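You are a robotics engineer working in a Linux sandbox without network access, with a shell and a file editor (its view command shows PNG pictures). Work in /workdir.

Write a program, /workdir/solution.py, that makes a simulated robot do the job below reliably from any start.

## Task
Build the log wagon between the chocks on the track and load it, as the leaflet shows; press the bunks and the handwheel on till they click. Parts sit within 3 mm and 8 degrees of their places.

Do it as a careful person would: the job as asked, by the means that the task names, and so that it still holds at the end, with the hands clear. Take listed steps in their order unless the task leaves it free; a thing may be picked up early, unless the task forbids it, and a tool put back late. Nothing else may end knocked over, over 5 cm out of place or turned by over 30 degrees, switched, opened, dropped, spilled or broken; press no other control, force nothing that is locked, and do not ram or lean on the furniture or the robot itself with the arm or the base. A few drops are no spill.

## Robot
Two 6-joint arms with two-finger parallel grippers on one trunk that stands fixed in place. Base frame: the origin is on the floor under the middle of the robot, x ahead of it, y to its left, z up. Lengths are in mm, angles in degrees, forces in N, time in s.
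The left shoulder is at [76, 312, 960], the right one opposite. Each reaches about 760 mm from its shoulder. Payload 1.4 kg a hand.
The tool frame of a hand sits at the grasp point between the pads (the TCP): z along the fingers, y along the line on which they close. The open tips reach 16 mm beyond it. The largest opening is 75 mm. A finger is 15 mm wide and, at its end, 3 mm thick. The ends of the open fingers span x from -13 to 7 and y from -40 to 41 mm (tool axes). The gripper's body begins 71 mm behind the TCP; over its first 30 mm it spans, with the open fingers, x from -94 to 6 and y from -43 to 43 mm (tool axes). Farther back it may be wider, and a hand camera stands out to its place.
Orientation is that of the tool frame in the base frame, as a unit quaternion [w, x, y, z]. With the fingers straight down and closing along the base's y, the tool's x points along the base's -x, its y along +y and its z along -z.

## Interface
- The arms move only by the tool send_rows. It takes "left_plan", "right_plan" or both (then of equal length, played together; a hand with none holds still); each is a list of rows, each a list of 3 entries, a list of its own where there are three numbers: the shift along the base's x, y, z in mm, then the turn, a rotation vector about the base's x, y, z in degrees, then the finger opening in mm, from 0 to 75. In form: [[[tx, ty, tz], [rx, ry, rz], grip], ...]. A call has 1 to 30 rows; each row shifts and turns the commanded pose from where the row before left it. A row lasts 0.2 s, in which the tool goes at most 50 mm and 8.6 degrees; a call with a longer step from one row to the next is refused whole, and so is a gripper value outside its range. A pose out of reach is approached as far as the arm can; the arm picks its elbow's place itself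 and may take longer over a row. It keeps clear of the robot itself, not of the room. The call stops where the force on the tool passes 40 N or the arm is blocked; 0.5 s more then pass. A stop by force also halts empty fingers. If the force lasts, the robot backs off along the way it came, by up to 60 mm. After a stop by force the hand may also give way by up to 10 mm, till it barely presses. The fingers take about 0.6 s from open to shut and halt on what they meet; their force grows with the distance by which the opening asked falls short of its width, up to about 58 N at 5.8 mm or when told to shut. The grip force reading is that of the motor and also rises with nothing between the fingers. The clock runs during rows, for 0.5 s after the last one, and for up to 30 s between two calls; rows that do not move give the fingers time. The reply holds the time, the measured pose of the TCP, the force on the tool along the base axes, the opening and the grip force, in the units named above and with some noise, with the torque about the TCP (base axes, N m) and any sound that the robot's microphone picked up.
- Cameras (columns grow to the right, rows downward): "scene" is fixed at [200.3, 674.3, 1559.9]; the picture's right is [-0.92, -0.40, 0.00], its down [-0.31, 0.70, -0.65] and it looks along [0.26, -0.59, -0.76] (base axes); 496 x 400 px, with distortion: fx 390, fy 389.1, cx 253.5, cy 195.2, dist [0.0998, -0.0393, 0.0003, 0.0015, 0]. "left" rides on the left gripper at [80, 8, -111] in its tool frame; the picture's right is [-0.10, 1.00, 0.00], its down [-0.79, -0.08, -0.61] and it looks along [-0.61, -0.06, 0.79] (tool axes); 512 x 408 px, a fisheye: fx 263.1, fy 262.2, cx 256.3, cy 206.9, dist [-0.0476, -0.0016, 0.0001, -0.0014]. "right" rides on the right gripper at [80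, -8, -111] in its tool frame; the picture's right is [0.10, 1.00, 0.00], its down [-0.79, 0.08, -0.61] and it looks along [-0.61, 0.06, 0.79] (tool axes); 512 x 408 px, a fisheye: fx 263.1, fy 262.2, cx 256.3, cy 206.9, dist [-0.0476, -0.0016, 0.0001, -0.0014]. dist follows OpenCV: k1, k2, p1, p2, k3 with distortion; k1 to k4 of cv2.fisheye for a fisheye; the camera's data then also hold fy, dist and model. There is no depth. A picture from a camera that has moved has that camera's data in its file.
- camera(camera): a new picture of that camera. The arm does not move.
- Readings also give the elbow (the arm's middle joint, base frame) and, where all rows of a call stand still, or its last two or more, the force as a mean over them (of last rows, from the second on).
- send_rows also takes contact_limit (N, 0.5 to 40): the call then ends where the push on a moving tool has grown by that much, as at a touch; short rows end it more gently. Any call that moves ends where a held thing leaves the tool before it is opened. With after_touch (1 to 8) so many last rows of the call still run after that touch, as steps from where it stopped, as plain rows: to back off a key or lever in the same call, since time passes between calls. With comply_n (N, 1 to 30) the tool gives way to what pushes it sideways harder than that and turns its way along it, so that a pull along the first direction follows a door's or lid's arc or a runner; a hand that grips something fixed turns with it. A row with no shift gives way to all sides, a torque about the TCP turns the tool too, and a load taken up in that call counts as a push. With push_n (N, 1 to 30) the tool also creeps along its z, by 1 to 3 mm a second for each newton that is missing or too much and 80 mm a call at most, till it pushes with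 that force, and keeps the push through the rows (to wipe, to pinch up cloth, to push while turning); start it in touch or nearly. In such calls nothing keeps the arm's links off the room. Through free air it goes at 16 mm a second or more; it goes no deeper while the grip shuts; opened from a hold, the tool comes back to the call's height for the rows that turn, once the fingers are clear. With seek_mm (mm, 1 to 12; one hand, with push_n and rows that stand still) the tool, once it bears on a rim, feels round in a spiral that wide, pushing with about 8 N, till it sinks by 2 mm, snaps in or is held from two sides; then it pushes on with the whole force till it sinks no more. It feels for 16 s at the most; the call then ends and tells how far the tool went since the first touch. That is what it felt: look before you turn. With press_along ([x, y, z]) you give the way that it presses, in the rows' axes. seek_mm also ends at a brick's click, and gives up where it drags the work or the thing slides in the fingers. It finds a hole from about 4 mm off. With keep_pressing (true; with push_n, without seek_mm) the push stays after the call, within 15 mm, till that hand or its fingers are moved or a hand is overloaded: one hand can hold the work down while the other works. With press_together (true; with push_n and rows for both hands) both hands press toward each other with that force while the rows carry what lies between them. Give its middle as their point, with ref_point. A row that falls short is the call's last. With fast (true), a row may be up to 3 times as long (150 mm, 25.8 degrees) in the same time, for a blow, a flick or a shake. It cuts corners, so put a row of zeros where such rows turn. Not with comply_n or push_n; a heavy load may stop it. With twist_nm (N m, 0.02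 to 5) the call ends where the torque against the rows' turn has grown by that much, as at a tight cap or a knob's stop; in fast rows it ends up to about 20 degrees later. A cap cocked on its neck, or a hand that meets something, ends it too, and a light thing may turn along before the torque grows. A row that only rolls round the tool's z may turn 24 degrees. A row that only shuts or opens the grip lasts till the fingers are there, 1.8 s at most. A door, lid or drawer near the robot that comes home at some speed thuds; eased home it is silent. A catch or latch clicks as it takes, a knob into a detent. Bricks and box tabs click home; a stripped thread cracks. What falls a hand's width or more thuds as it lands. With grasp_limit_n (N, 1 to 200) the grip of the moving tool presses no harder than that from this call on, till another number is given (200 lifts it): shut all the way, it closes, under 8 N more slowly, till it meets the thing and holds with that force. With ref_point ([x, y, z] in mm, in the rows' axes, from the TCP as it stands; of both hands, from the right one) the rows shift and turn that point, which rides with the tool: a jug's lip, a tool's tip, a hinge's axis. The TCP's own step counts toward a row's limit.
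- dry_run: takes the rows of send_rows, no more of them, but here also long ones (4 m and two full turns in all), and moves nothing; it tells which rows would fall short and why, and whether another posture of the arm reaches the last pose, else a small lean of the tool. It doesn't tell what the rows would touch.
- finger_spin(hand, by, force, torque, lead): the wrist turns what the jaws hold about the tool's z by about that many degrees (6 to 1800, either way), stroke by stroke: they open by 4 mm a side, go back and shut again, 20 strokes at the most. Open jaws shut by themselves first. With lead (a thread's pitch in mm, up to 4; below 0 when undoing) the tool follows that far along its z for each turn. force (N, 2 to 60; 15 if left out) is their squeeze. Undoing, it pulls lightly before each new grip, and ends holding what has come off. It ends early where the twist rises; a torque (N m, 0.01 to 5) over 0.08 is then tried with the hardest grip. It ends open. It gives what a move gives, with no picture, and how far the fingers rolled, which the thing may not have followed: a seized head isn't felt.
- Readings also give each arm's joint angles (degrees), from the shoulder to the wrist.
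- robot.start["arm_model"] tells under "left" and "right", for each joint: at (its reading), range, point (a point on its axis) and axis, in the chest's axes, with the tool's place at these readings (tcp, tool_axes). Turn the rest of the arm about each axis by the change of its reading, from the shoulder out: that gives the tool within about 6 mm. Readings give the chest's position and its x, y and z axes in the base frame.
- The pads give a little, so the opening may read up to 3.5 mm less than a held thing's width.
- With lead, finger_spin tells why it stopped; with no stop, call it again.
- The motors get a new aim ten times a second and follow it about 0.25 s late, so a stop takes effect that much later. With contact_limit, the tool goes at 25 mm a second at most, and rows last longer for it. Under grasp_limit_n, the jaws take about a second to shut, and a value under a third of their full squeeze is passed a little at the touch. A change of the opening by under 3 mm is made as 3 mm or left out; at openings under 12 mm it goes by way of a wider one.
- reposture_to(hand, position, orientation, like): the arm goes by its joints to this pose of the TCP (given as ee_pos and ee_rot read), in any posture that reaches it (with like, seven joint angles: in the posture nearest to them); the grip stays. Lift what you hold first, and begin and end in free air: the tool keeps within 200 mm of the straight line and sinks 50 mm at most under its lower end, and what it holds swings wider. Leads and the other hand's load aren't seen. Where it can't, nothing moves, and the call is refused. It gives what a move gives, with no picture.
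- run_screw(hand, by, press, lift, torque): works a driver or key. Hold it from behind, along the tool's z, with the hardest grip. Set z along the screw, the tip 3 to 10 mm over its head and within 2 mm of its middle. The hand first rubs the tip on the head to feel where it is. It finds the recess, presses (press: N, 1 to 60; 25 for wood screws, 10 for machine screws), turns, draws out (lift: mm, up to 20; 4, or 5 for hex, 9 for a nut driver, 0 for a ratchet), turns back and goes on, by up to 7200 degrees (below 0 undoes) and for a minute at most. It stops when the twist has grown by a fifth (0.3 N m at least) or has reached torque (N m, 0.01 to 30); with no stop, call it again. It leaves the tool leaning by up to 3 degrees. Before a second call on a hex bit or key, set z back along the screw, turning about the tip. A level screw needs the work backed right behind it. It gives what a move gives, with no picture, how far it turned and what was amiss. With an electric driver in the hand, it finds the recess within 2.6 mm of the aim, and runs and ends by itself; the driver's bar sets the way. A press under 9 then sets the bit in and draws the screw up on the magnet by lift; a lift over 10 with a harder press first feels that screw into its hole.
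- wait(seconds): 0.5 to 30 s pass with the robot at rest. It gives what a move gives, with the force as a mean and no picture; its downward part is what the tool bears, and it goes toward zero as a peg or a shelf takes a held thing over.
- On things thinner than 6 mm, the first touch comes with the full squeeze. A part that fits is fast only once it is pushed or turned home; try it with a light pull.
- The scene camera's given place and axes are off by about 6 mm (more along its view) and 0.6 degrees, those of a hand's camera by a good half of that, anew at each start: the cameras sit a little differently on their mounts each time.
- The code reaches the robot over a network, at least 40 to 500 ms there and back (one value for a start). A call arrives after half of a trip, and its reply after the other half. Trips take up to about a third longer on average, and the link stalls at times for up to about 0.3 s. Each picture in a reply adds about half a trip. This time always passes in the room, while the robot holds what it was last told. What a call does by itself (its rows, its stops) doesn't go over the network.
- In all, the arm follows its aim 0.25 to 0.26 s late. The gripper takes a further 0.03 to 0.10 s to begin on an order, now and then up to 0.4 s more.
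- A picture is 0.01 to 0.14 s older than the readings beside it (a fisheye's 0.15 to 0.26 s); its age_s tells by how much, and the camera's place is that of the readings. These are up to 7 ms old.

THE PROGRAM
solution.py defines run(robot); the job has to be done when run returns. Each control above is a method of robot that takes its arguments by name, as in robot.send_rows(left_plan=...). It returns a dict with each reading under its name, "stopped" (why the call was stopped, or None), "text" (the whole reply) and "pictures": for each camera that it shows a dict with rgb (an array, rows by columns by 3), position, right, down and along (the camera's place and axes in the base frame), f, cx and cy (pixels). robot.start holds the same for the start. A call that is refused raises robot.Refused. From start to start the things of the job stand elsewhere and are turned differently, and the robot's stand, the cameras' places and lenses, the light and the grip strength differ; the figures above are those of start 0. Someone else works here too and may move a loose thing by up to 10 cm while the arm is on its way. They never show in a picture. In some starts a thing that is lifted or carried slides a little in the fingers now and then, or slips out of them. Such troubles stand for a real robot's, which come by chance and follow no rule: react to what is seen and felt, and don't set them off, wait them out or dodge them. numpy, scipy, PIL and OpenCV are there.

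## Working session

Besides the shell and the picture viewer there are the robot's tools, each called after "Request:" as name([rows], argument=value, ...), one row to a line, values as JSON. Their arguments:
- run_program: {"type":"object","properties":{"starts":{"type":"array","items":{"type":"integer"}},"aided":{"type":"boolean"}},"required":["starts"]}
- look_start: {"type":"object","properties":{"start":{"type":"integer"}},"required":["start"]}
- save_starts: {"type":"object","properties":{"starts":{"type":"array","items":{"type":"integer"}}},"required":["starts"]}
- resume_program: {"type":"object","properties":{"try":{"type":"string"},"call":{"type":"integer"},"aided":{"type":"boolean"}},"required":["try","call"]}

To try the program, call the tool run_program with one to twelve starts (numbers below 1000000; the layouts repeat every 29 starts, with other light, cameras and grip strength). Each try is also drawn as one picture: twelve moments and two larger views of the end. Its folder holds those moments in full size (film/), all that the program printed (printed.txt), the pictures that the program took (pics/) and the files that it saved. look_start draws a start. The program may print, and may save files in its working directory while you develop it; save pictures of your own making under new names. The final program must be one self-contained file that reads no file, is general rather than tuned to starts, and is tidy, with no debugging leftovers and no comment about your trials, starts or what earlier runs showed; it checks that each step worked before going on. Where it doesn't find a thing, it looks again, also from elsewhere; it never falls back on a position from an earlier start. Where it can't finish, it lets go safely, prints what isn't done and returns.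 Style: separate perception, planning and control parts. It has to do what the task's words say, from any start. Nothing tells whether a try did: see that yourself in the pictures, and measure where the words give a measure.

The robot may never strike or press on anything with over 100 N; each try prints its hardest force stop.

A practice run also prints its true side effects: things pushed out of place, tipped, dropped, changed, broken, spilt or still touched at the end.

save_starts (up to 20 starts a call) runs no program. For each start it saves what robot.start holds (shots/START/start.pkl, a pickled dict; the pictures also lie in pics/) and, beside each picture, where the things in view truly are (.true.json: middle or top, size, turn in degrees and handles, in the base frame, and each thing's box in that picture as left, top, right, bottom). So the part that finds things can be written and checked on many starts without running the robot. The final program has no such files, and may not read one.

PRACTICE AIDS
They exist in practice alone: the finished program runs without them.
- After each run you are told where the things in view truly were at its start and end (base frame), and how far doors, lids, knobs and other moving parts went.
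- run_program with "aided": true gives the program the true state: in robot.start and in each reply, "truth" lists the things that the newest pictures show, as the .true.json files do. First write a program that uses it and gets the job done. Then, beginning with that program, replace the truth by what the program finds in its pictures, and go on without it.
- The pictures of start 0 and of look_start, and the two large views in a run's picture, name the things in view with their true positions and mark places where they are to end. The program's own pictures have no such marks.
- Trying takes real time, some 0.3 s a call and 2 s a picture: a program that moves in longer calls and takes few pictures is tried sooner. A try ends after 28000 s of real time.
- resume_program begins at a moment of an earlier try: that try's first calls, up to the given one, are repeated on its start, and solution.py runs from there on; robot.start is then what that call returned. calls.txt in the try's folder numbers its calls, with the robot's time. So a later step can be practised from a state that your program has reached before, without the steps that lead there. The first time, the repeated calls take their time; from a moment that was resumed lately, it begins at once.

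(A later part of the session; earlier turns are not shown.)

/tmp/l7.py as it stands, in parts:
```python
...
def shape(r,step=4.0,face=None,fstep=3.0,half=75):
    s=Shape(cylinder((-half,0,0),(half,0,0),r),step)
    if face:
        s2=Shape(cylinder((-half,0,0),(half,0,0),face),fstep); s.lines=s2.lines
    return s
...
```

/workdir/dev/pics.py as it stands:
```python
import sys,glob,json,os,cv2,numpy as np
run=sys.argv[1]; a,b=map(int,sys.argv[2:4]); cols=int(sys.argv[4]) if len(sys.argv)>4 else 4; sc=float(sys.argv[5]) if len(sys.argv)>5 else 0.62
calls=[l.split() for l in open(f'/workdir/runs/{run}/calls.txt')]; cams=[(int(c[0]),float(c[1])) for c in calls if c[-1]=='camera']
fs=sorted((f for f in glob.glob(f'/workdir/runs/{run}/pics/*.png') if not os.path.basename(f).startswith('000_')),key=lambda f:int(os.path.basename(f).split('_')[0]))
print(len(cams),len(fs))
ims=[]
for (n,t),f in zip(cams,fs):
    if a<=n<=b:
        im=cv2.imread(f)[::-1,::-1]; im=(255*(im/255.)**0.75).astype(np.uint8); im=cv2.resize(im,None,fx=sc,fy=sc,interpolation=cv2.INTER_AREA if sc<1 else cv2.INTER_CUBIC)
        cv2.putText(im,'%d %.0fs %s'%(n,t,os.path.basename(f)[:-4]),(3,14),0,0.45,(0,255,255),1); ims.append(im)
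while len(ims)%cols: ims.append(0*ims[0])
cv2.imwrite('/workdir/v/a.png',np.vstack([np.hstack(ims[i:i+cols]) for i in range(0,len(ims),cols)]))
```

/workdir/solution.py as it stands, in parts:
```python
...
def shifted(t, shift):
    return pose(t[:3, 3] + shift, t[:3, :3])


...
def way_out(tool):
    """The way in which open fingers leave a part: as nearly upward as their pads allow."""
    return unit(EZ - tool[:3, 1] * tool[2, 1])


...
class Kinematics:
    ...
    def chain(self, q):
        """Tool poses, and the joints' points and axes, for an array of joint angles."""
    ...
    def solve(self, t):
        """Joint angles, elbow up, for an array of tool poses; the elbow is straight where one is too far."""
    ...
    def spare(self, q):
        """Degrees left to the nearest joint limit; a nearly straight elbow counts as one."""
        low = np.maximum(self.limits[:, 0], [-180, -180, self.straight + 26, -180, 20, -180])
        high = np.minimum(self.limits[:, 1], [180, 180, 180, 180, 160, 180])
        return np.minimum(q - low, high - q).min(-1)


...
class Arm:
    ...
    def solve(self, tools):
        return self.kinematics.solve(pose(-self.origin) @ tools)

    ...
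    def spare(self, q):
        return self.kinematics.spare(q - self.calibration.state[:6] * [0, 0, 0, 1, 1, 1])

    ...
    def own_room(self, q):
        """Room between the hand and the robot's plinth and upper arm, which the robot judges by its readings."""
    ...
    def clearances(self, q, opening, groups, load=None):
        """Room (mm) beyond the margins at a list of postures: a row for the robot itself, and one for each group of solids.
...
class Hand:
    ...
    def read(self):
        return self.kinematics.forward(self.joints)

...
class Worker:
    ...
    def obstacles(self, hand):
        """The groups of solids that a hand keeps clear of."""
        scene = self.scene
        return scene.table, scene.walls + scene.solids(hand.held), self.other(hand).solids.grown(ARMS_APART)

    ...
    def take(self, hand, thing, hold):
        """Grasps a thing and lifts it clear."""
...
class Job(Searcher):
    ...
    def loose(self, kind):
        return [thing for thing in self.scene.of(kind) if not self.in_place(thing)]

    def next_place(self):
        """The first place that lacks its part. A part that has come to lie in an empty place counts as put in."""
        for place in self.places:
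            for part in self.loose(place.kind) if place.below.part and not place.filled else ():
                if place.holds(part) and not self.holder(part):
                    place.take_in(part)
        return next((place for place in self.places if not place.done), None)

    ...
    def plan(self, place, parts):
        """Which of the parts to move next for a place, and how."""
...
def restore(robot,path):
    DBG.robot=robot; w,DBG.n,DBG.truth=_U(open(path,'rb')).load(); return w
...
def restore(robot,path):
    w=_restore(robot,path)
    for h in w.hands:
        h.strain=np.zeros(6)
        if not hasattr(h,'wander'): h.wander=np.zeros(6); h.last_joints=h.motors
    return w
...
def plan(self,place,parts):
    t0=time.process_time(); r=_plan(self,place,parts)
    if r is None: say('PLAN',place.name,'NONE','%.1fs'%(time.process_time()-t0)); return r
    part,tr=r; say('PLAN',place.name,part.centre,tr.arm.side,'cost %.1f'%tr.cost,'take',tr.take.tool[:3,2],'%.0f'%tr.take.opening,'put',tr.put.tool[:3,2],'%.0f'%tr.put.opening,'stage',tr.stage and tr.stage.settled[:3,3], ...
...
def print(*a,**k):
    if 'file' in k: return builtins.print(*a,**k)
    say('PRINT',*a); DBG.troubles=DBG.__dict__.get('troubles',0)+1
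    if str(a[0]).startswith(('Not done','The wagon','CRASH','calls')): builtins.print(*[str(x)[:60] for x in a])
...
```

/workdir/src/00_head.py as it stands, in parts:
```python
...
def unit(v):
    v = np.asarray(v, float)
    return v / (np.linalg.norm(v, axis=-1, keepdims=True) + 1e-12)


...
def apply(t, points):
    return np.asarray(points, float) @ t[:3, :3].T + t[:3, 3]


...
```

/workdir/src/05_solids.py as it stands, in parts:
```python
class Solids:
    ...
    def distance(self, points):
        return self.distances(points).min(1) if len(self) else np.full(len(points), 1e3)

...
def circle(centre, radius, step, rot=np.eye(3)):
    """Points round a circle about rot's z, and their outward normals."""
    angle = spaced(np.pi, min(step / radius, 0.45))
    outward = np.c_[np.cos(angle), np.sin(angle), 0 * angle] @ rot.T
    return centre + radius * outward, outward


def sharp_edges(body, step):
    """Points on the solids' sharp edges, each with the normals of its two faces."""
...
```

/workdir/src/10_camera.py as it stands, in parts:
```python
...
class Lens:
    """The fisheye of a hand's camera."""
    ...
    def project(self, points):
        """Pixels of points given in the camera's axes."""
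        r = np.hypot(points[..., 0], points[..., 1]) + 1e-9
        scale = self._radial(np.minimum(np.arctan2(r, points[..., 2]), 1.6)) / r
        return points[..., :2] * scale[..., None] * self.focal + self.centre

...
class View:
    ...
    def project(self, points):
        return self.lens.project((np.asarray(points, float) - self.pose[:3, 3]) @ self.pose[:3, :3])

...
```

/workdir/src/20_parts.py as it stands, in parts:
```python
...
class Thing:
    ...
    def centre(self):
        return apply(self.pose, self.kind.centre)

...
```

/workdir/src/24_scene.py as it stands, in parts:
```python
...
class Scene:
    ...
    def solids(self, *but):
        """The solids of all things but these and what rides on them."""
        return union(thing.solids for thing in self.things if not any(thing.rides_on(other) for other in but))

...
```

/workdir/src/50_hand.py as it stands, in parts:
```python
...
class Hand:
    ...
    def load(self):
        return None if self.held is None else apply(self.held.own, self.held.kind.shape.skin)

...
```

```bash
cd /workdir && for r in runs/0[6-7]*_start*; do n=$(cat $r/log.txt $r/calls.txt 2>/dev/null | grep -ciE "leant|lean|bump|struck|touched"); [ "$n" != 0 ] && echo "$r $n"; done | tail -40; grep -hE ">>" runs/07[2-6]*/log.txt | sed -E 's/^\[[0-9]+ [0-9]+s\] +>> //; s/[0-9.]+/N/g' | cut -c1-150 | sort | uniq -c | sort -rn | head -30; head -5 runs/074_start177/calls.txt; ls runs/074_start177 | head -50
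```

```text
runs/074_start177 12
     42 send_rows {} None right joints allow a turn about the tool's z of: [N, -N] / heard: snap
     27 send_rows {} None left joints allow a turn about the tool's z of: [N, -N] / heard: snap
     12 send_rows {} None left joints allow a turn about the tool's z of: [N, -N] / the left forearm leant on something, up to N N
      9 send_rows {'push_n': N, 'press_along': [N, N, -N], 'seek_mm': N} stopped in row N (right hand): it sank and bears again, or is held from two sides; th
      7 send_rows {'push_n': N, 'press_along': [N, N, -N], 'seek_mm': N} stopped in row N (left hand): it sank and bears again, or is held from two sides; the
      5 send_rows {} stopped in row N (left hand): the held thing left the tool; the commanded pose is now the measured one left joints allow a turn about the
      2 send_rows {} stopped in row N (right hand): the held thing left the tool; the commanded pose is now the measured one right joints allow a turn about t
      1 send_rows {} None right hand out of reach, approached as far as the arm can: row N (row N: the arm would meet the other arm; short by N mm and N degre
      1 send_rows {} None left joints allow a turn about the tool's z of: [N, -N] / heard: thud, thud, thud, thud
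      1 send_rows {} None left joints allow a turn about the tool's z of: [N, -N] / heard: pop
      1 send_rows {} None left hand out of reach, approached as far as the arm can: row N (row N: the arm would meet the other arm; short by N mm and N degree
      1 send_rows {'push_n': N, 'press_along': [N, N, -N], 'seek_mm': N} None right joints allow a turn about the tool's z of: [N, -N] / the right tool went s
      1 send_rows {'push_n': N, 'press_along': [N, N, -N], 'seek_mm': N} None left joints allow a turn about the tool's z of: [N, -N] / the left tool went sin
1 3.3 s send_rows
2 3.4 s camera
3 5.8 s send_rows
4 6.0 s camera
5 8.1 s send_rows
calls.txt
cp_0058.pkl
cp_0101.pkl
cp_0150.pkl
cp_0213.pkl
cp_0277.pkl
cp_0284.pkl
cp_0357.pkl
cp_0396.pkl
cp_0426.pkl
cp_0502.pkl
cp_0528.pkl
cp_0576.pkl
cp_0625.pkl
cp_0677.pkl
cp_0714.pkl
cp_0761.pkl
cp_0821.pkl
cp_0864.pkl
cp_0936.pkl
cp_1005.pkl
cp_1056.pkl
cp_1107.pkl
cp_1134.pkl
f
film
film.png
lens.pkl
log.txt
o
pics
printed.txt
solution.py
w
```

```bash
cd /workdir && grep -lE "leant" runs/*/log.txt | wc -l; grep -cE "leant" runs/*/log.txt | grep -v ':0' | tail; python3 - <<'P'
import sys; sys.argv=['x']
src=open('/workdir/solution.py').read()
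g={'__name__':'sol'}; exec(src,g); globals().update({k:v for k,v in g.items() if not k.startswith('__')})
class R: pass
import pickle
w=restore(R(),'/workdir/runs/074_start177/cp_1134.pkl')
place=w.next_place(); parts=w.loose(place.kind)
part,tr=w.plan(place,parts)
arm=tr.arm; 
for h in (20,5,0):
    tool=shifted(tr.take.tool,way_out(tr.take.tool)*h); q=arm.solve(tool)
    t,points,axes=arm.kinematics.chain(q)
    print(h,'q',q.round(1),'own_room',arm.own_room(q[None]),'spare',arm.spare(q))
    print((points+arm.origin).round(0).tolist(), (t[:3,3]+arm.origin).round())
    print('clear',arm.clearances(q[None],46,w.obstacles(w.left)).ravel())
print(arm.origin)
P
python dev/pics.py 074_start177 1138 1154 4 0.7
```

```text
6
runs/034_start2/log.txt:12
runs/034_start6/log.txt:2
runs/049_start24/log.txt:5
runs/057_start24/log.txt:1
runs/058_start24/log.txt:1
runs/074_start177/log.txt:12
332 332
```

View /workdir/runs/074_start177/film.png

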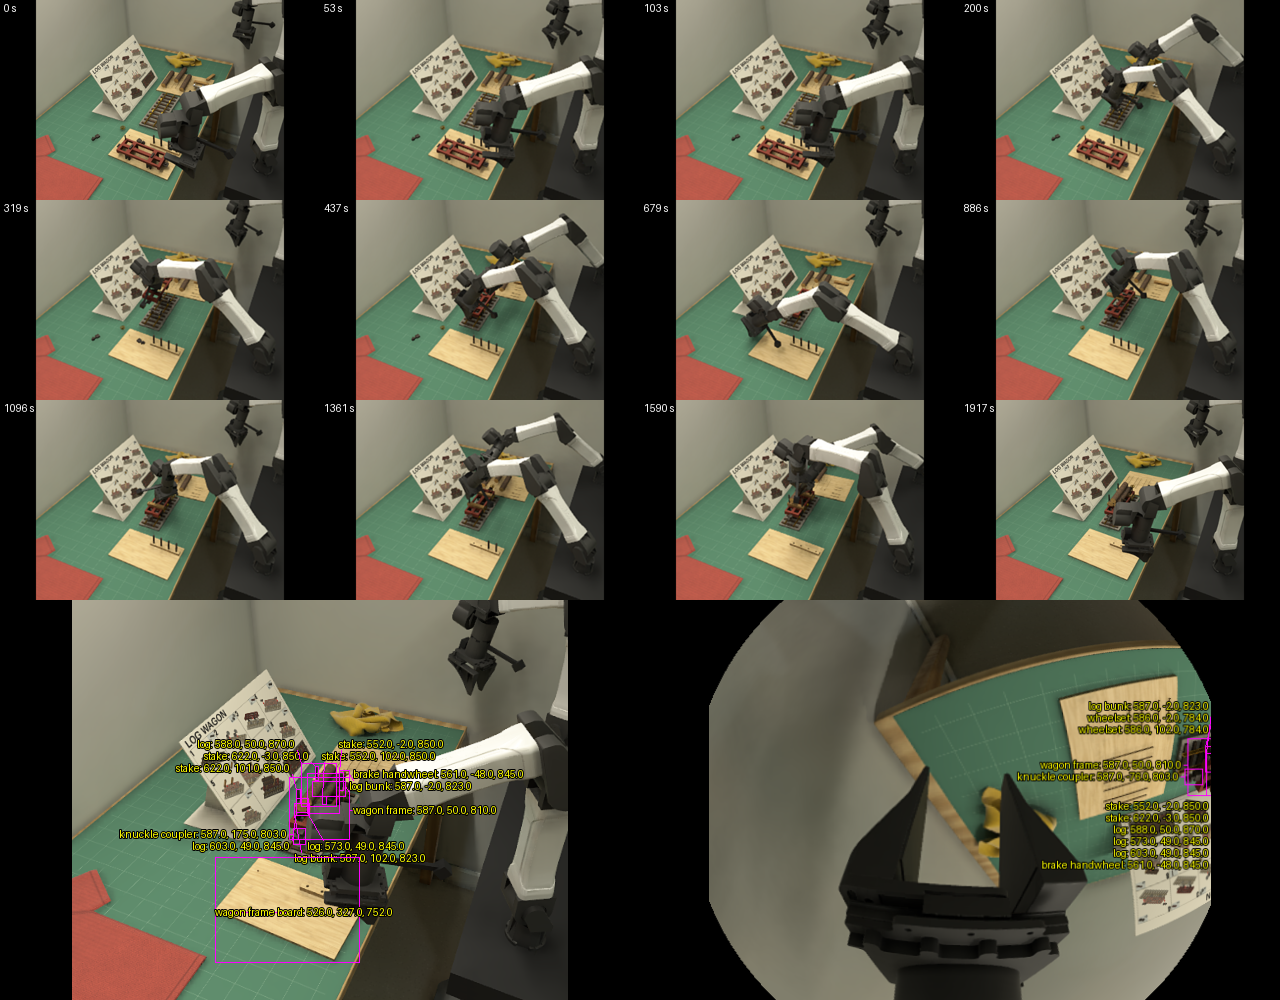

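```bash
cd /tmp && cat > /workdir/dev/ld.py <<'P'
import builtins, os
os.chdir('/tmp')
_src=open('/workdir/solution.py').read()
exec(_src)
print=builtins.print
class R: pass
P
python3 - <<'P' 2>&1 | tail -30
exec(open('/workdir/dev/ld.py').read())
w=restore(R(),'/workdir/runs/074_start177/cp_1134.pkl')
place=w.next_place(); parts=w.loose(place.kind)
part,tr=w.plan(place,parts)
arm=tr.arm; print(arm.side,tr.take.tool[:3,2])
for h in (20,5,0):
    tool=shifted(tr.take.tool,way_out(tr.take.tool)*h); q=arm.solve(tool)
    t,points,axes=arm.kinematics.chain(q)
    print(h,'q',q.round(1),'own_room',arm.own_room(q[None]),'spare',arm.spare(q))
    print((points+arm.origin).round(0).tolist(), (t[:3,3]+arm.origin).round())
    print('clear',arm.clearances(q[None],46,w.obstacles(w.left)).ravel())
print(arm.origin, arm.calibration.state[:6])
P
rm -f /workdir/log.txt; cd /workdir; grep -h leant runs/0{34,49,57,58}_start{2,6,24}/log.txt 2>/dev/null | cut -c1-220 | awk 'NR%3==1'
```

```text
left [-0.38 -0.66 -0.64]
20 q [  19.    56.8   71.5   64.3   41.2 -106.5] own_room [142.23] spare 13.324145818643288
[[58.0, 295.0, 918.0], [77.0, 289.0, 959.0], [286.0, 217.0, 1103.0], [503.0, 142.0, 999.0], [524.0, 135.0, 918.0], [474.0, 124.0, 904.0]] [439.  62. 786.]
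clear [ 30.    28.62  12.64 -64.77]
5 q [  19.    58.4   72.    62.2   41.2 -106.5] own_room [142.23] spare 13.32413143842372
[[58.0, 295.0, 918.0], [77.0, 289.0, 959.0], [290.0, 216.0, 1097.0], [503.0, 142.0, 984.0], [524.0, 135.0, 903.0], [474.0, 124.0, 889.0]] [439.  62. 771.]
clear [ 30.    13.62   7.82 -63.5 ]
0 q [  19.    59.    72.1   61.5   41.2 -106.5] own_room [142.23] spare 13.324126645011816
[[58.0, 295.0, 918.0], [77.0, 289.0, 959.0], [291.0, 215.0, 1095.0], [503.0, 142.0, 979.0], [524.0, 135.0, 898.0], [474.0, 124.0, 884.0]] [439.  62. 766.]
clear [ 30.     8.62   7.8  -65.09]
[-1.48 -4.56 -1.43] [-0.76 -0.53 -0.64 -2.6  -2.12 -1.83]
[14 1s]    >> send_rows {} None right joints allow a turn about the tool's z of: [120.0, -120.0] / the right forearm leant on something, up to 15 N
[18 10s]    >> send_rows {} None left joints allow a turn about the tool's z of: [120.0, -120.0] / the right forearm leant on something, up to 19 N
[22 10s]    >> send_rows {} None left joints allow a turn about the tool's z of: [120.0, -120.0] / the right forearm leant on something, up to 8 N
[33 10s]    >> send_rows {} stopped in row 4 (right hand): the force on the tool passed its limit at 40 N (the readings are from after the stop); the commanded pose is now the measured one right joints allow a turn about
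[29 6s]    >> send_rows {} None left joints allow a turn about the tool's z of: [120.0, -130.0] / the right forearm leant on something, up to 11 N / stops so far: 1, the hardest at 43 N
[873 74s]    >> send_rows {} None left joints allow a turn about the tool's z of: [110.0, -120.0] / the right forearm leant on something, up to 6 N
[879 84s]    >> send_rows {} None right joints allow a turn about the tool's z of: [120.0, -120.0] / the right forearm leant on something, up to 5 N
```

View /workdir/v/a.png

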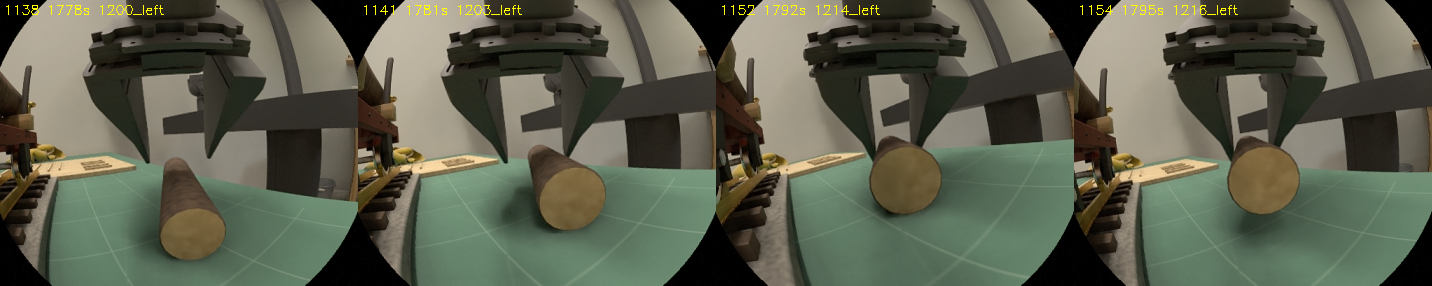

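```bash
cd /tmp && python3 - <<'P' 2>&1 | tail -40
exec(open('/workdir/dev/ld.py').read())
w=restore(R(),'/workdir/runs/074_start177/cp_1134.pkl')
place=w.next_place(); parts=w.loose(place.kind)
part,tr=w.plan(place,parts)
arm=tr.arm
for h in (30,16,5,0):
    tool=shifted(tr.take.tool,way_out(tr.take.tool)*h); q=arm.solve(tool)
    t,points,axes=arm.kinematics.chain(q); P=points+arm.origin
    print(h,P[4].round(),axes[4].round(2))
    for th in w.scene.things:
        d=th.solids.distance(np.array([P[4],P[4]+15*axes[4],P[4]-30*axes[4],P[3]]))
        if d.min()<85: print('   ',th.kind.name,th.centre.round(),d.round(1))
P
cd /workdir; python3 - <<'P'
import json
d=json.load(open('/workdir/runs/074_start177/pics/1203_left.json')); print({k:v for k,v in d.items() if k in('position','age_s')})
P
ls runs/074_start177/film | head -20
```

```text
30 [524. 135. 928.] [ 0.92 -0.32 -0.22]
    stake [564.  98. 850.] [ 69.3  58.   95.  147. ]
    log [585.  46. 845.] [ 89.1  78.3 113.5 169.8]
16 [524. 135. 914.] [ 0.92 -0.32 -0.22]
    stake [564.  98. 850.] [ 60.6  48.2  87.7 134.9]
    log [585.  46. 845.] [ 78.4  66.6 104.1 157.5]
5 [524. 135. 903.] [ 0.92 -0.32 -0.22]
    stake [564.  98. 850.] [ 55.2  42.1  83.3 125.7]
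    log [585.  46. 845.] [ 70.5  58.   97.5 148. ]
    log [615.  46. 845.] [ 94.6  80.7 123.  165.5]
    bunk [599.  98. 823.] [ 84.3  75.7 105.9 166.5]
0 [524. 135. 898.] [ 0.92 -0.32 -0.22]
    frame [599.  46. 810.] [ 90.4  82.6 109.9 173.4]
    stake [564.  98. 850.] [ 53.4  40.1  81.7 121.6]
    log [585.  46. 845.] [ 67.2  54.3  94.7 143.7]
    log [615.  46. 845.] [ 92.   78.  120.7 161.7]
    bunk [599.  98. 823.] [ 80.   71.1 102.1 161.9]
{'position': [508.2, 180.5, 783.9], 'age_s': 0.191}
00_0s.png
01_53s.png
02_103s.png
03_200s.png
04_319s.png
05_437s.png
06_679s.png
07_886s.png
08_1096s.png
09_1361s.png
10_1590s.png
11_1917s.png
```

```bash
cd /workdir && sed -n 1,159p src/05_solids.py | grep -nE "def |class |halves|round" | head -50; sed -n 1,75p src/10_camera.py
```

```text
1:class Solids:
2:    """A body made of boxes and cylinders (round about their own z)."""
4:    def __init__(self, poses=(), halves=(), round_=()):
6:        self.halves = np.array(halves, float).reshape(-1, 3)
7:        self.round = np.array(round_, bool).reshape(-1)
9:    def __add__(self, other):
10:        return Solids(np.concatenate([self.poses, other.poses]), np.concatenate([self.halves, other.halves]),
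11:                      np.concatenate([self.round, other.round]))
13:    def __len__(self):
14:        return len(self.round)
16:    def at(self, t):
17:        return Solids(t @ self.poses, self.halves, self.round)
19:    def grown(self, margin):
20:        return Solids(self.poses, self.halves + margin, self.round)
22:    def near(self, point, radius):
24:        return Solids(self.poses[keep], self.halves[keep], self.round[keep])
26:    def _local(self, points):
31:    def distances(self, points):
34:        over = np.abs(local) - self.halves
35:        over[:, self.round, 0] = np.hypot(local[:, self.round, 0], local[:, self.round, 1]) - self.halves[self.round, 0]
36:        over[:, self.round, 1] = -1e3
39:    def distance(self, points):
42:    def hides(self, points, eye, skin=0.25):
46:        start, half = self._local(points), self.halves - skin
51:        s, d = start[:, self.round, :2], step[:, self.round, :2]
53:        square = sd * sd - dd * ((s * s).sum(2) - half[self.round, 0] ** 2)
55:        enter[:, self.round] = np.maximum(enter[:, self.round], np.where(square > 0, (-sd - root) / dd, 2))
56:        leave[:, self.round] = np.minimum(leave[:, self.round], (-sd + root) / dd)
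60:def box(x, y, z):
66:def cylinder(a, b, radius):
74:def union(bodies):
78:def spaced(half, step):
79:    count = max(2, int(round(2 * half / step)))
83:def circle(centre, radius, step, rot=np.eye(3)):
84:    """Points round a circle about rot's z, and their outward normals."""
90:def sharp_edges(body, step):
93:    for t, half, is_round in zip(body.poses, body.halves, body.round):
95:        for sign in (-1, 1) if is_round else ():
98:        for k, a, b in () if is_round else itertools.product(range(3), (-1, 1), (-1, 1)):
105:def thinned(points, count):
114:class Shape:
117:    def __init__(self, body, step=3.0, drawn=None, rings=(), slot=None):
136:                  for t, half in zip(body.poses[body.round], body.halves[body.round]) for k in (0, 1) for side in SIDES]
139:    def outline(self, eye):
145:        for t, half in zip(self.drawn.poses[self.drawn.round], self.drawn.halves[self.drawn.round]):
# ======================================================================================================
# Perception: pictures, and where they were taken from
# ======================================================================================================

MAT_Z = 742.0
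GRID = 50.0


class Lens:
    """The fisheye of a hand's camera."""

    def __init__(self, picture):
        self.focal = np.array([picture["f"], picture["fy"]], float)
        self.centre = np.array([picture["cx"], picture["cy"]], float)
        self.dist = np.array(picture["dist"], float)
        self.height, self.width = picture["rgb"].shape[:2]
        u, v = np.meshgrid(np.arange(self.width), np.arange(self.height))
        self.pixel_rays = self.rays(np.stack([u, v], -1).reshape(-1, 2)).reshape(self.height, self.width, 3)

    def _radial(self, t):
        d, t2 = self.dist, t * t
        return t * (1 + t2 * (d[0] + t2 * (d[1] + t2 * (d[2] + t2 * d[3]))))

    def project(self, points):
        """Pixels of points given in the camera's axes."""
        r = np.hypot(points[..., 0], points[..., 1]) + 1e-9
        scale = self._radial(np.minimum(np.arctan2(r, points[..., 2]), 1.6)) / r
        return points[..., :2] * scale[..., None] * self.focal + self.centre

    def rays(self, pixels):
        """Unit rays, in the camera's axes, through pixels."""
        xy = (np.asarray(pixels, float) - self.centre) / self.focal
        r = np.linalg.norm(xy, axis=-1) + 1e-9
        angles = np.linspace(0, 1.6, 800)
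        t = np.interp(r, self._radial(angles), angles)
        return np.c_[xy * (np.sin(t) / r)[:, None], np.cos(t)]


class View:
    """One picture with the camera's pose in the room."""

    def __init__(self, picture, lens, opening):
        self.lens, self.fingers = lens, Fingers(opening)
        self.mount, self.covariance, self.share = np.eye(4), np.eye(6), 0.0
        self.paints, self.sight, self.screens = None, None, Solids()
        self.rgb = np.ascontiguousarray(picture["rgb"])
        axes = np.array([picture["right"], picture["down"], picture["along"]], float).T
        self.pose = pose(picture["position"], Rotation.from_matrix(axes).as_matrix())
        self.tone = cv2.GaussianBlur(self.rgb.astype(np.float32), (0, 0), 0.6)
        self.noise = 0.4 + 1.2 * float(np.median(np.abs(np.diff(self.tone[60:340, 100:400], axis=1))))
        smooth = cv2.GaussianBlur(self.rgb.astype(np.float32), (0, 0), 1.0) + 4
        red, green, blue = np.log(smooth).transpose(2, 0, 1)
        mat = (green - red > 0.17) & (green - blue > 0.03) & (smooth[..., 1] > 28)
        self.mat = cv2.morphologyEx(mat.astype(np.uint8), cv2.MORPH_OPEN, np.ones((3, 3), np.uint8)) > 0

    def project(self, points):
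        return self.lens.project((np.asarray(points, float) - self.pose[:3, 3]) @ self.pose[:3, :3])

    def shows(self, pixels):
        inside = (pixels > 5).all(-1) & (pixels < [self.lens.width - 6, self.lens.height - 6]).all(-1)
        return inside & (np.linalg.norm((pixels - self.lens.centre) / self.lens.focal, axis=-1) < 0.96)

    @property
    def tool(self):
        return self.pose @ inverse(self.mount)

    def doubt(self, point):
        """How far off (mm) the view may see a point, because of its own pose's error."""
        lever = np.c_[np.eye(3), np.cross(point - self.pose[:3, 3], np.eye(3))]
        return np.sqrt(np.trace(lever @ self.covariance @ lever.T))

    def fingers_hide(self, points):
        return self.fingers.hide(apply(inverse(self.tool), points), self.mount[:3, 3])
```

```bash
cd /tmp && python3 - <<'P' 2>&1 | tail -40
exec(open('/workdir/dev/ld.py').read())
import glob
cands=[]
for run in ('076_start245','076_start236','076_start231','074_start177'):
    pics=pickle.load(open(f'/workdir/runs/{run}/lens.pkl','rb'))
    for f in sorted(glob.glob(f'/workdir/runs/{run}/w/*.pkl')):
        d=pickle.load(open(f,'rb')); lens=None
        P=d['screens'][0][-1]; c=P[:3,3]; ax=P[:3,2]
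        loc=(c-d['pose'][:3,3])@d['pose'][:3,:3]; r=np.linalg.norm(loc); ang=np.degrees(np.arccos(loc[2]/r))
        side=abs(ax@unit(c-d['pose'][:3,3]))
        if ang<42 and side<0.45 and d['share']>0.8: cands.append((r,ang,side,run,f))
cands.sort(); print(len(cands))
ims=[]; seen=[]
for r,ang,side,run,f in cands:
    if any(abs(r-s)<6 for s in seen): continue
    seen.append(r)
    d=pickle.load(open(f,'rb')); lens=Lens(pickle.load(open(f'/workdir/runs/{run}/lens.pkl','rb'))[d['side']])
    pr=lambda p: lens.project((np.asarray(p,float)-d['pose'][:3,3])@d['pose'][:3,:3])
    P=d['screens'][0][-1]; h=d['screens'][1][-1]
    u=pr(P[:3,3]); sc=3; half=75
    im=cv2.warpAffine(d['rgb'][:,:,::-1],np.array([[-sc,0,sc*(u[0]+half)],[0,-sc,sc*(u[1]+half)]],float),(2*half*sc,2*half*sc),flags=cv2.INTER_CUBIC)
    im=(255*(im/255.)**0.55).astype(np.uint8)
    a=np.linspace(0,2*np.pi,40)
    for z,col in ((-h[2],(0,0,255)),(h[2],(255,255,0))):
        pts=apply(P,np.c_[h[0]*np.cos(a),h[0]*np.sin(a),np.full(40,z)])
        for q in (u+half-pr(pts))*sc: cv2.circle(im,tuple(np.round(q).astype(int)),1,col,-1)
    cv2.putText(im,'%.0f mm'%r,(5,18),0,0.55,(0,255,255),2); ims.append(im); print(f,round(r),round(ang),round(side,2))
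    if len(ims)==6: break
cv2.imwrite('/workdir/v/a.png',np.vstack([np.hstack(ims[:3]),np.hstack(ims[3:6])]))
P
```

```text
280
/workdir/runs/076_start236/w/153.pkl 239 21 0.41
/workdir/runs/076_start236/w/132.pkl 248 25 0.37
/workdir/runs/074_start177/w/1080.pkl 256 15 0.38
/workdir/runs/074_start177/w/546.pkl 263 23 0.1
/workdir/runs/076_start245/w/416.pkl 269 23 0.06
/workdir/runs/074_start177/w/277.pkl 276 25 0.28
```

View /workdir/v/a.png

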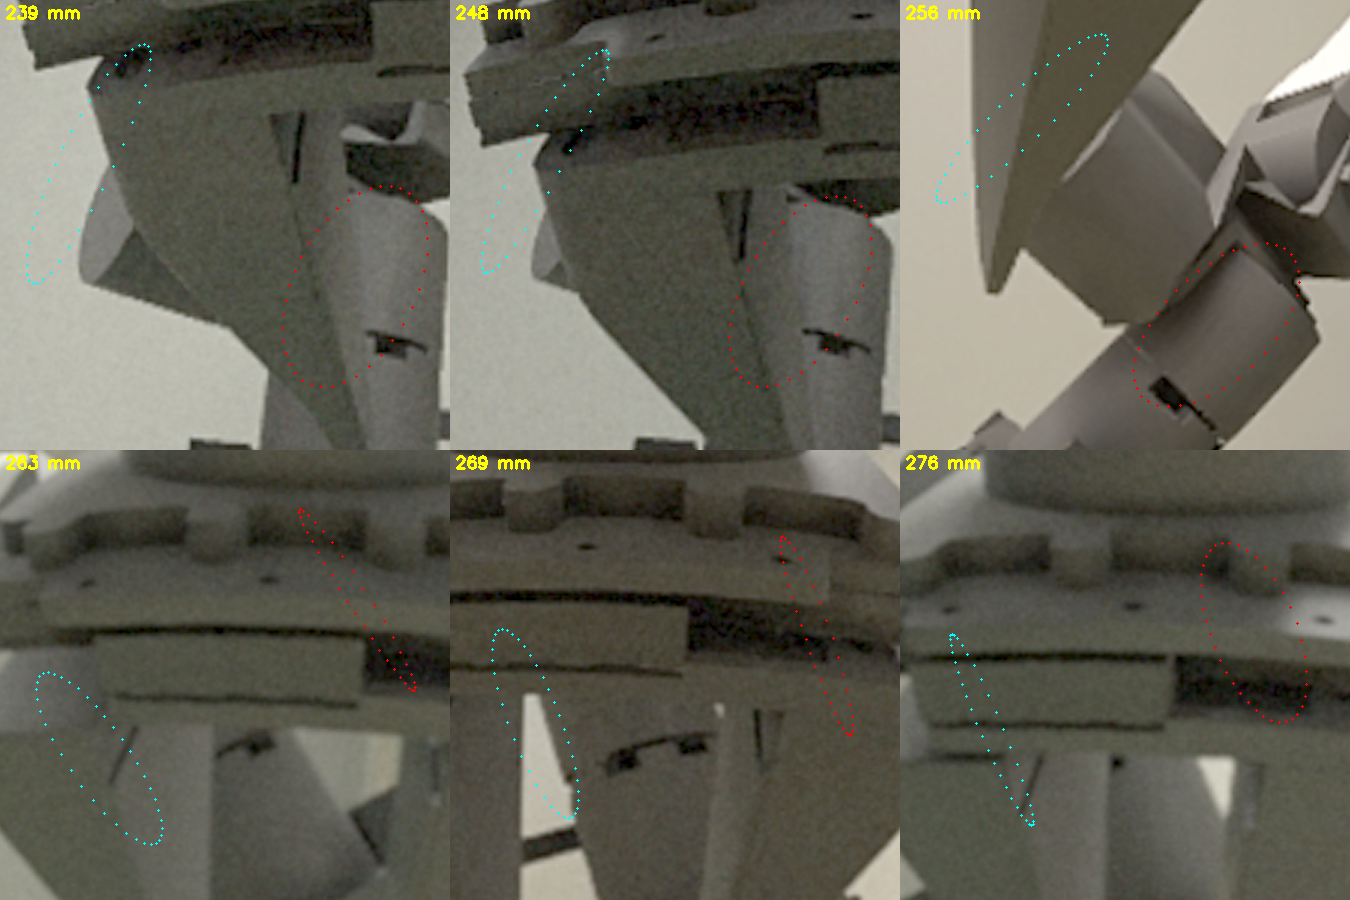

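```bash
cd /tmp && sed -n 60,73p /workdir/src/05_solids.py; python3 - <<'P' 2>&1 | tail -40
exec(open('/workdir/dev/ld.py').read())
run='074_start177'; ims=[]
kinds={k.name:k for k in globals().values() if isinstance(k,Kind)}
for n in (1138,1141,1152,1154):
    d=pickle.load(open(f'/workdir/runs/{run}/w/{n}.pkl','rb')); lens=Lens(pickle.load(open(f'/workdir/runs/{run}/lens.pkl','rb'))[d['side']])
    pr=lambda p: lens.project((np.asarray(p,float)-d['pose'][:3,3])@d['pose'][:3,:3])
    im=(255*(d['rgb'][:,:,::-1]/255.)**0.6).astype(np.uint8); sc=3
    im=cv2.resize(im,None,fx=sc,fy=sc,interpolation=cv2.INTER_CUBIC)
    for name,p,held in d['things']:
        if name in('stake','frame','bunk','track'):
            k=kinds[name]; pts=apply(p,sharp_edges(k.shape.body,4)[0])
            for q in (pr(pts)+0.5)*sc: cv2.circle(im,tuple(np.round(q).astype(int)),1,(0,255,255) if name!='track' else (255,255,0),-1)
    im=im[::-1,::-1][60:1100,:420].copy(); cv2.putText(im,str(n),(5,18),0,0.55,(0,0,255),2); ims.append(im)
    print(n,d['pose'][:3,3],d['share'])
cv2.imwrite('/workdir/v/a.png',np.hstack(ims))
P
```

```text
def box(x, y, z):
    """A box between the given (low, high) bounds."""
    low, high = np.sort(np.array([x, y, z], float), 1).T
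    return Solids([pose((low + high) / 2)], [(high - low) / 2], [False])


def cylinder(a, b, radius):
    a, b = np.array(a, float), np.array(b, float)
    z = unit(b - a)
    x = unit(np.cross(EY if abs(z[1]) < 0.9 else EZ, z))
    return Solids([pose((a + b) / 2, np.array([x, np.cross(z, x), z]).T)],
                  [(radius, radius, np.linalg.norm(b - a) / 2)], [True])


1138 [512.63 174.58 802.  ] 0.91073936
1141 [521.84 169.51 785.97] 0.8926816
1152 [532.48 164.65 778.6 ] 0.91020256
1154 [525.85 165.99 799.41] 0.0
```

View /workdir/v/a.png

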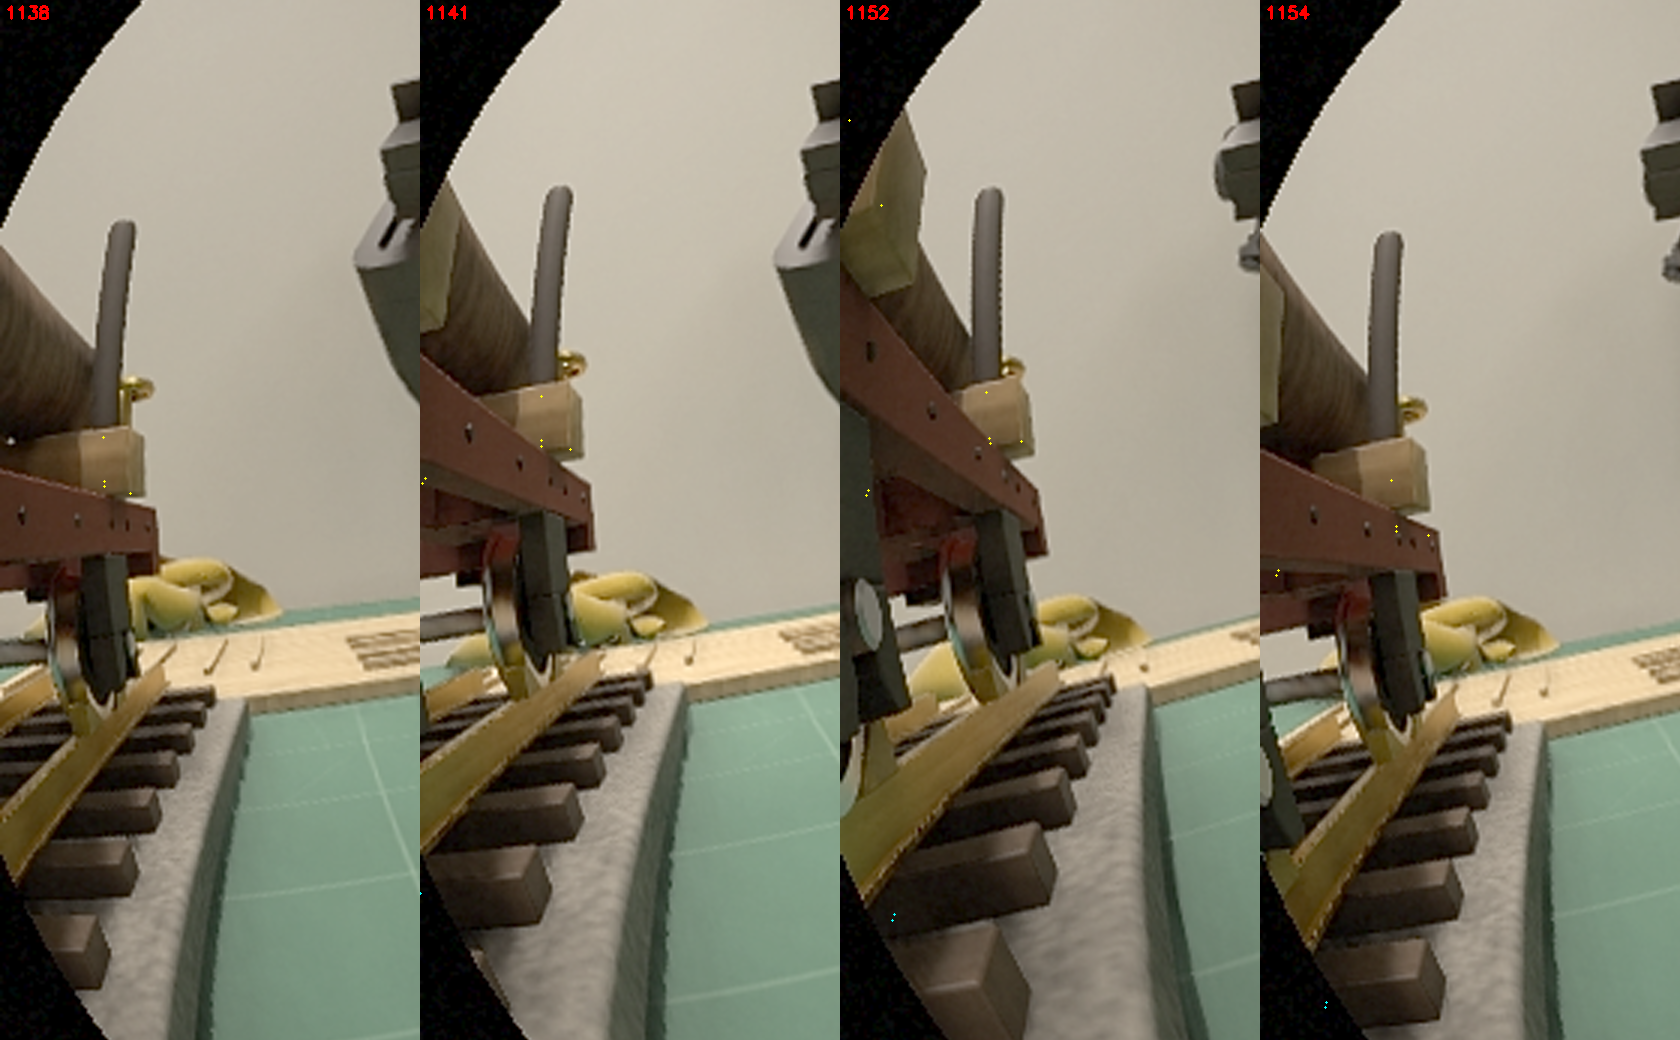

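```bash
cd /tmp && python3 - <<'P' 2>&1 | tail -40
exec(open('/workdir/dev/ld.py').read())
w=restore(R(),'/workdir/runs/074_start177/cp_1134.pkl')
for h in w.hands:
    t,points,axes=h.arm.kinematics.chain(np.array([0,30,90,30,0,0.]))
    print(h.side); print((points-points[0]).round(0).tolist()); print(axes.round(2).tolist()); print('tcp',(t[:3,3]-points[0]).round(),t[:3,2].round(2),t[:3,0].round(2))
    print('P5-P4 along',(points[5]-points[4])@axes[4], 'P4-P3 along 4',(points[4]-points[3])@axes[4])
for f in ('076_start236/w/153','076_start236/w/132','074_start177/w/1080'):
    print(f,pickle.load(open(f'/workdir/runs/{f}.pkl','rb'))['side'])
P
sed -n 1,75p /workdir/src/30_arm.py
```

```text
left
[[0.0, 0.0, 0.0], [20.0, -0.0, 41.0], [152.0, -0.0, 270.0], [394.0, -0.0, 199.0], [465.0, -0.0, 155.0], [431.0, -35.0, 135.0]]
[[0.0, 0.0, -1.0], [-0.0, 1.0, 0.0], [-0.0, 1.0, -0.0], [-0.0, 1.0, 0.0], [0.87, 0.0, 0.5], [-0.0, 1.0, 0.0]]
tcp [ 393. -166.  113.] [ 0. -1. -0.] [-0.87 -0.   -0.5 ]
P5-P4 along -39.44519444745398 P4-P3 along 4 39.46393437830166
right
[[0.0, 0.0, 0.0], [20.0, 0.0, 41.0], [152.0, -0.0, 270.0], [394.0, 0.0, 199.0], [465.0, -0.0, 155.0], [431.0, 35.0, 135.0]]
[[0.0, 0.0, 1.0], [0.0, 1.0, 0.0], [0.0, 1.0, -0.0], [0.0, 1.0, -0.0], [-0.87, 0.0, -0.5], [0.0, 1.0, 0.0]]
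tcp [393. 166. 113.] [0. 1. 0.] [-0.87  0.   -0.5 ]
P5-P4 along 39.411189729682654 P4-P3 along 4 -39.51023859805393
076_start236/w/153 left
076_start236/w/132 left
074_start177/w/1080 left
# ======================================================================================================
# The arms' geometry, and how their true poses differ from their readings
# ======================================================================================================

JOINTS = [0, 1, 3, 4, 5, 6]


def read_pose(reading, side):
    w, x, y, z = reading[side + "_ee_rot"]
    return pose(reading[side + "_ee_pos"], Rotation.from_quat([x, y, z, w]).as_matrix())


class Kinematics:
    """Six joints: one upright, three parallel, and two that cross in the wrist."""

    def __init__(self, start, side):
        model = start["arm_model"][side]
        chest = pose(start["chest position"], np.array(start["chest axes"]).T)
        self.rest = np.array(model["at"])[JOINTS]
        self.limits = np.array(model["range"])[JOINTS]
        self.points = apply(chest, np.array(model["point"])[JOINTS])
        self.axes = unit(np.array(model["axis"])[JOINTS] @ chest[:3, :3].T)
        self.tool = chest @ pose(model["tcp"], np.array(model["tool_axes"]).T)
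        self.tool[:3, :3] = Rotation.from_matrix(self.tool[:3, :3]).as_matrix()
        self.wrist = self.points[5] + self.axes[5] * ((self.points[4] - self.points[5]) @ self.axes[5])
        self.plane = np.cross(self.axes[0], self.axes[1]) + 1j * self.axes[0]
        self.links = np.diff(self.points[1:4] @ self.plane)
        self.straight = self.rest[2] + np.degrees(np.angle(self.links[0] / self.links[1]))

    def chain(self, q):
        """Tool poses, and the joints' points and axes, for an array of joint angles."""
        q = np.radians(np.asarray(q, float) - self.rest)
        t = np.broadcast_to(np.eye(4), q.shape[:-1] + (4, 4))
        points, axes = [], []
        for k in range(6):
            points.append(t[..., :3, :3] @ self.points[k] + t[..., :3, 3])
            axes.append(t[..., :3, :3] @ self.axes[k])
            step = np.zeros(t.shape) + np.eye(4)
            step[..., :3, :3] = turns(self.axes[k], q[..., k])
            step[..., :3, 3] = self.points[k] - step[..., :3, :3] @ self.points[k]
            t = t @ step
        return t @ self.tool, np.stack(points, -2), np.stack(axes, -2)

    def forward(self, q):
        return self.chain(q)[0]

    def solve(self, t):
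        """Joint angles, elbow up, for an array of tool poses; the elbow is straight where one is too far."""
        def angle(axis, a, b):
            return np.arctan2(np.cross(a, b) @ axis, (a * b).sum(-1) - (a @ axis) * (b @ axis))

        up, normal, bend, roll = self.axes[[0, 1, 4, 5]]
        move = np.asarray(t) @ inverse(self.tool)
        wrist = move[..., :3, :3] @ self.wrist + move[..., :3, 3] - self.points[0]
        swing = angle(up, self.wrist - self.points[0], wrist)
        back = turns(up, -swing)
        wrist, rot = (back @ wrist[..., None])[..., 0] + self.points[0], back @ move[..., :3, :3]
        rest = angle(bend, normal, roll)
        flex = np.sign(rest) * np.arccos(np.clip(rot @ roll @ normal, -1, 1)) - rest
        pitch = angle(normal, turns(bend, flex) @ roll, rot @ roll)
        twist = angle(roll, bend, turns(bend, -flex) @ turns(normal, -pitch) @ rot @ bend)
        target = (wrist - turns(normal, pitch) @ (self.wrist - self.points[3]) - self.points[1]) @ self.plane
        a, b = self.links
        cosine = (np.abs(target) ** 2 - abs(a) ** 2 - abs(b) ** 2) / (2 * abs(a * b))
        elbow = np.angle(a / b) + np.arccos(np.clip(cosine, -1, 1))
        shoulder = np.angle(target / (a + b * np.exp(1j * elbow)))
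        change = np.stack([swing, shoulder, elbow, pitch - shoulder - elbow, flex, twist], -1)
        middle = self.limits.mean(1)
        return middle + wrapped(self.rest + np.degrees(change) - middle)

    def clipped(self, q):
        """The angles, kept inside the joints' limits and away from a straight elbow, where the arm is unsteady."""
        low, high = self.limits.T
        return np.clip(q, np.maximum(low + 0.5, [-999, -999, self.straight + 19, -999, -999, -999]), high - 0.5)
```

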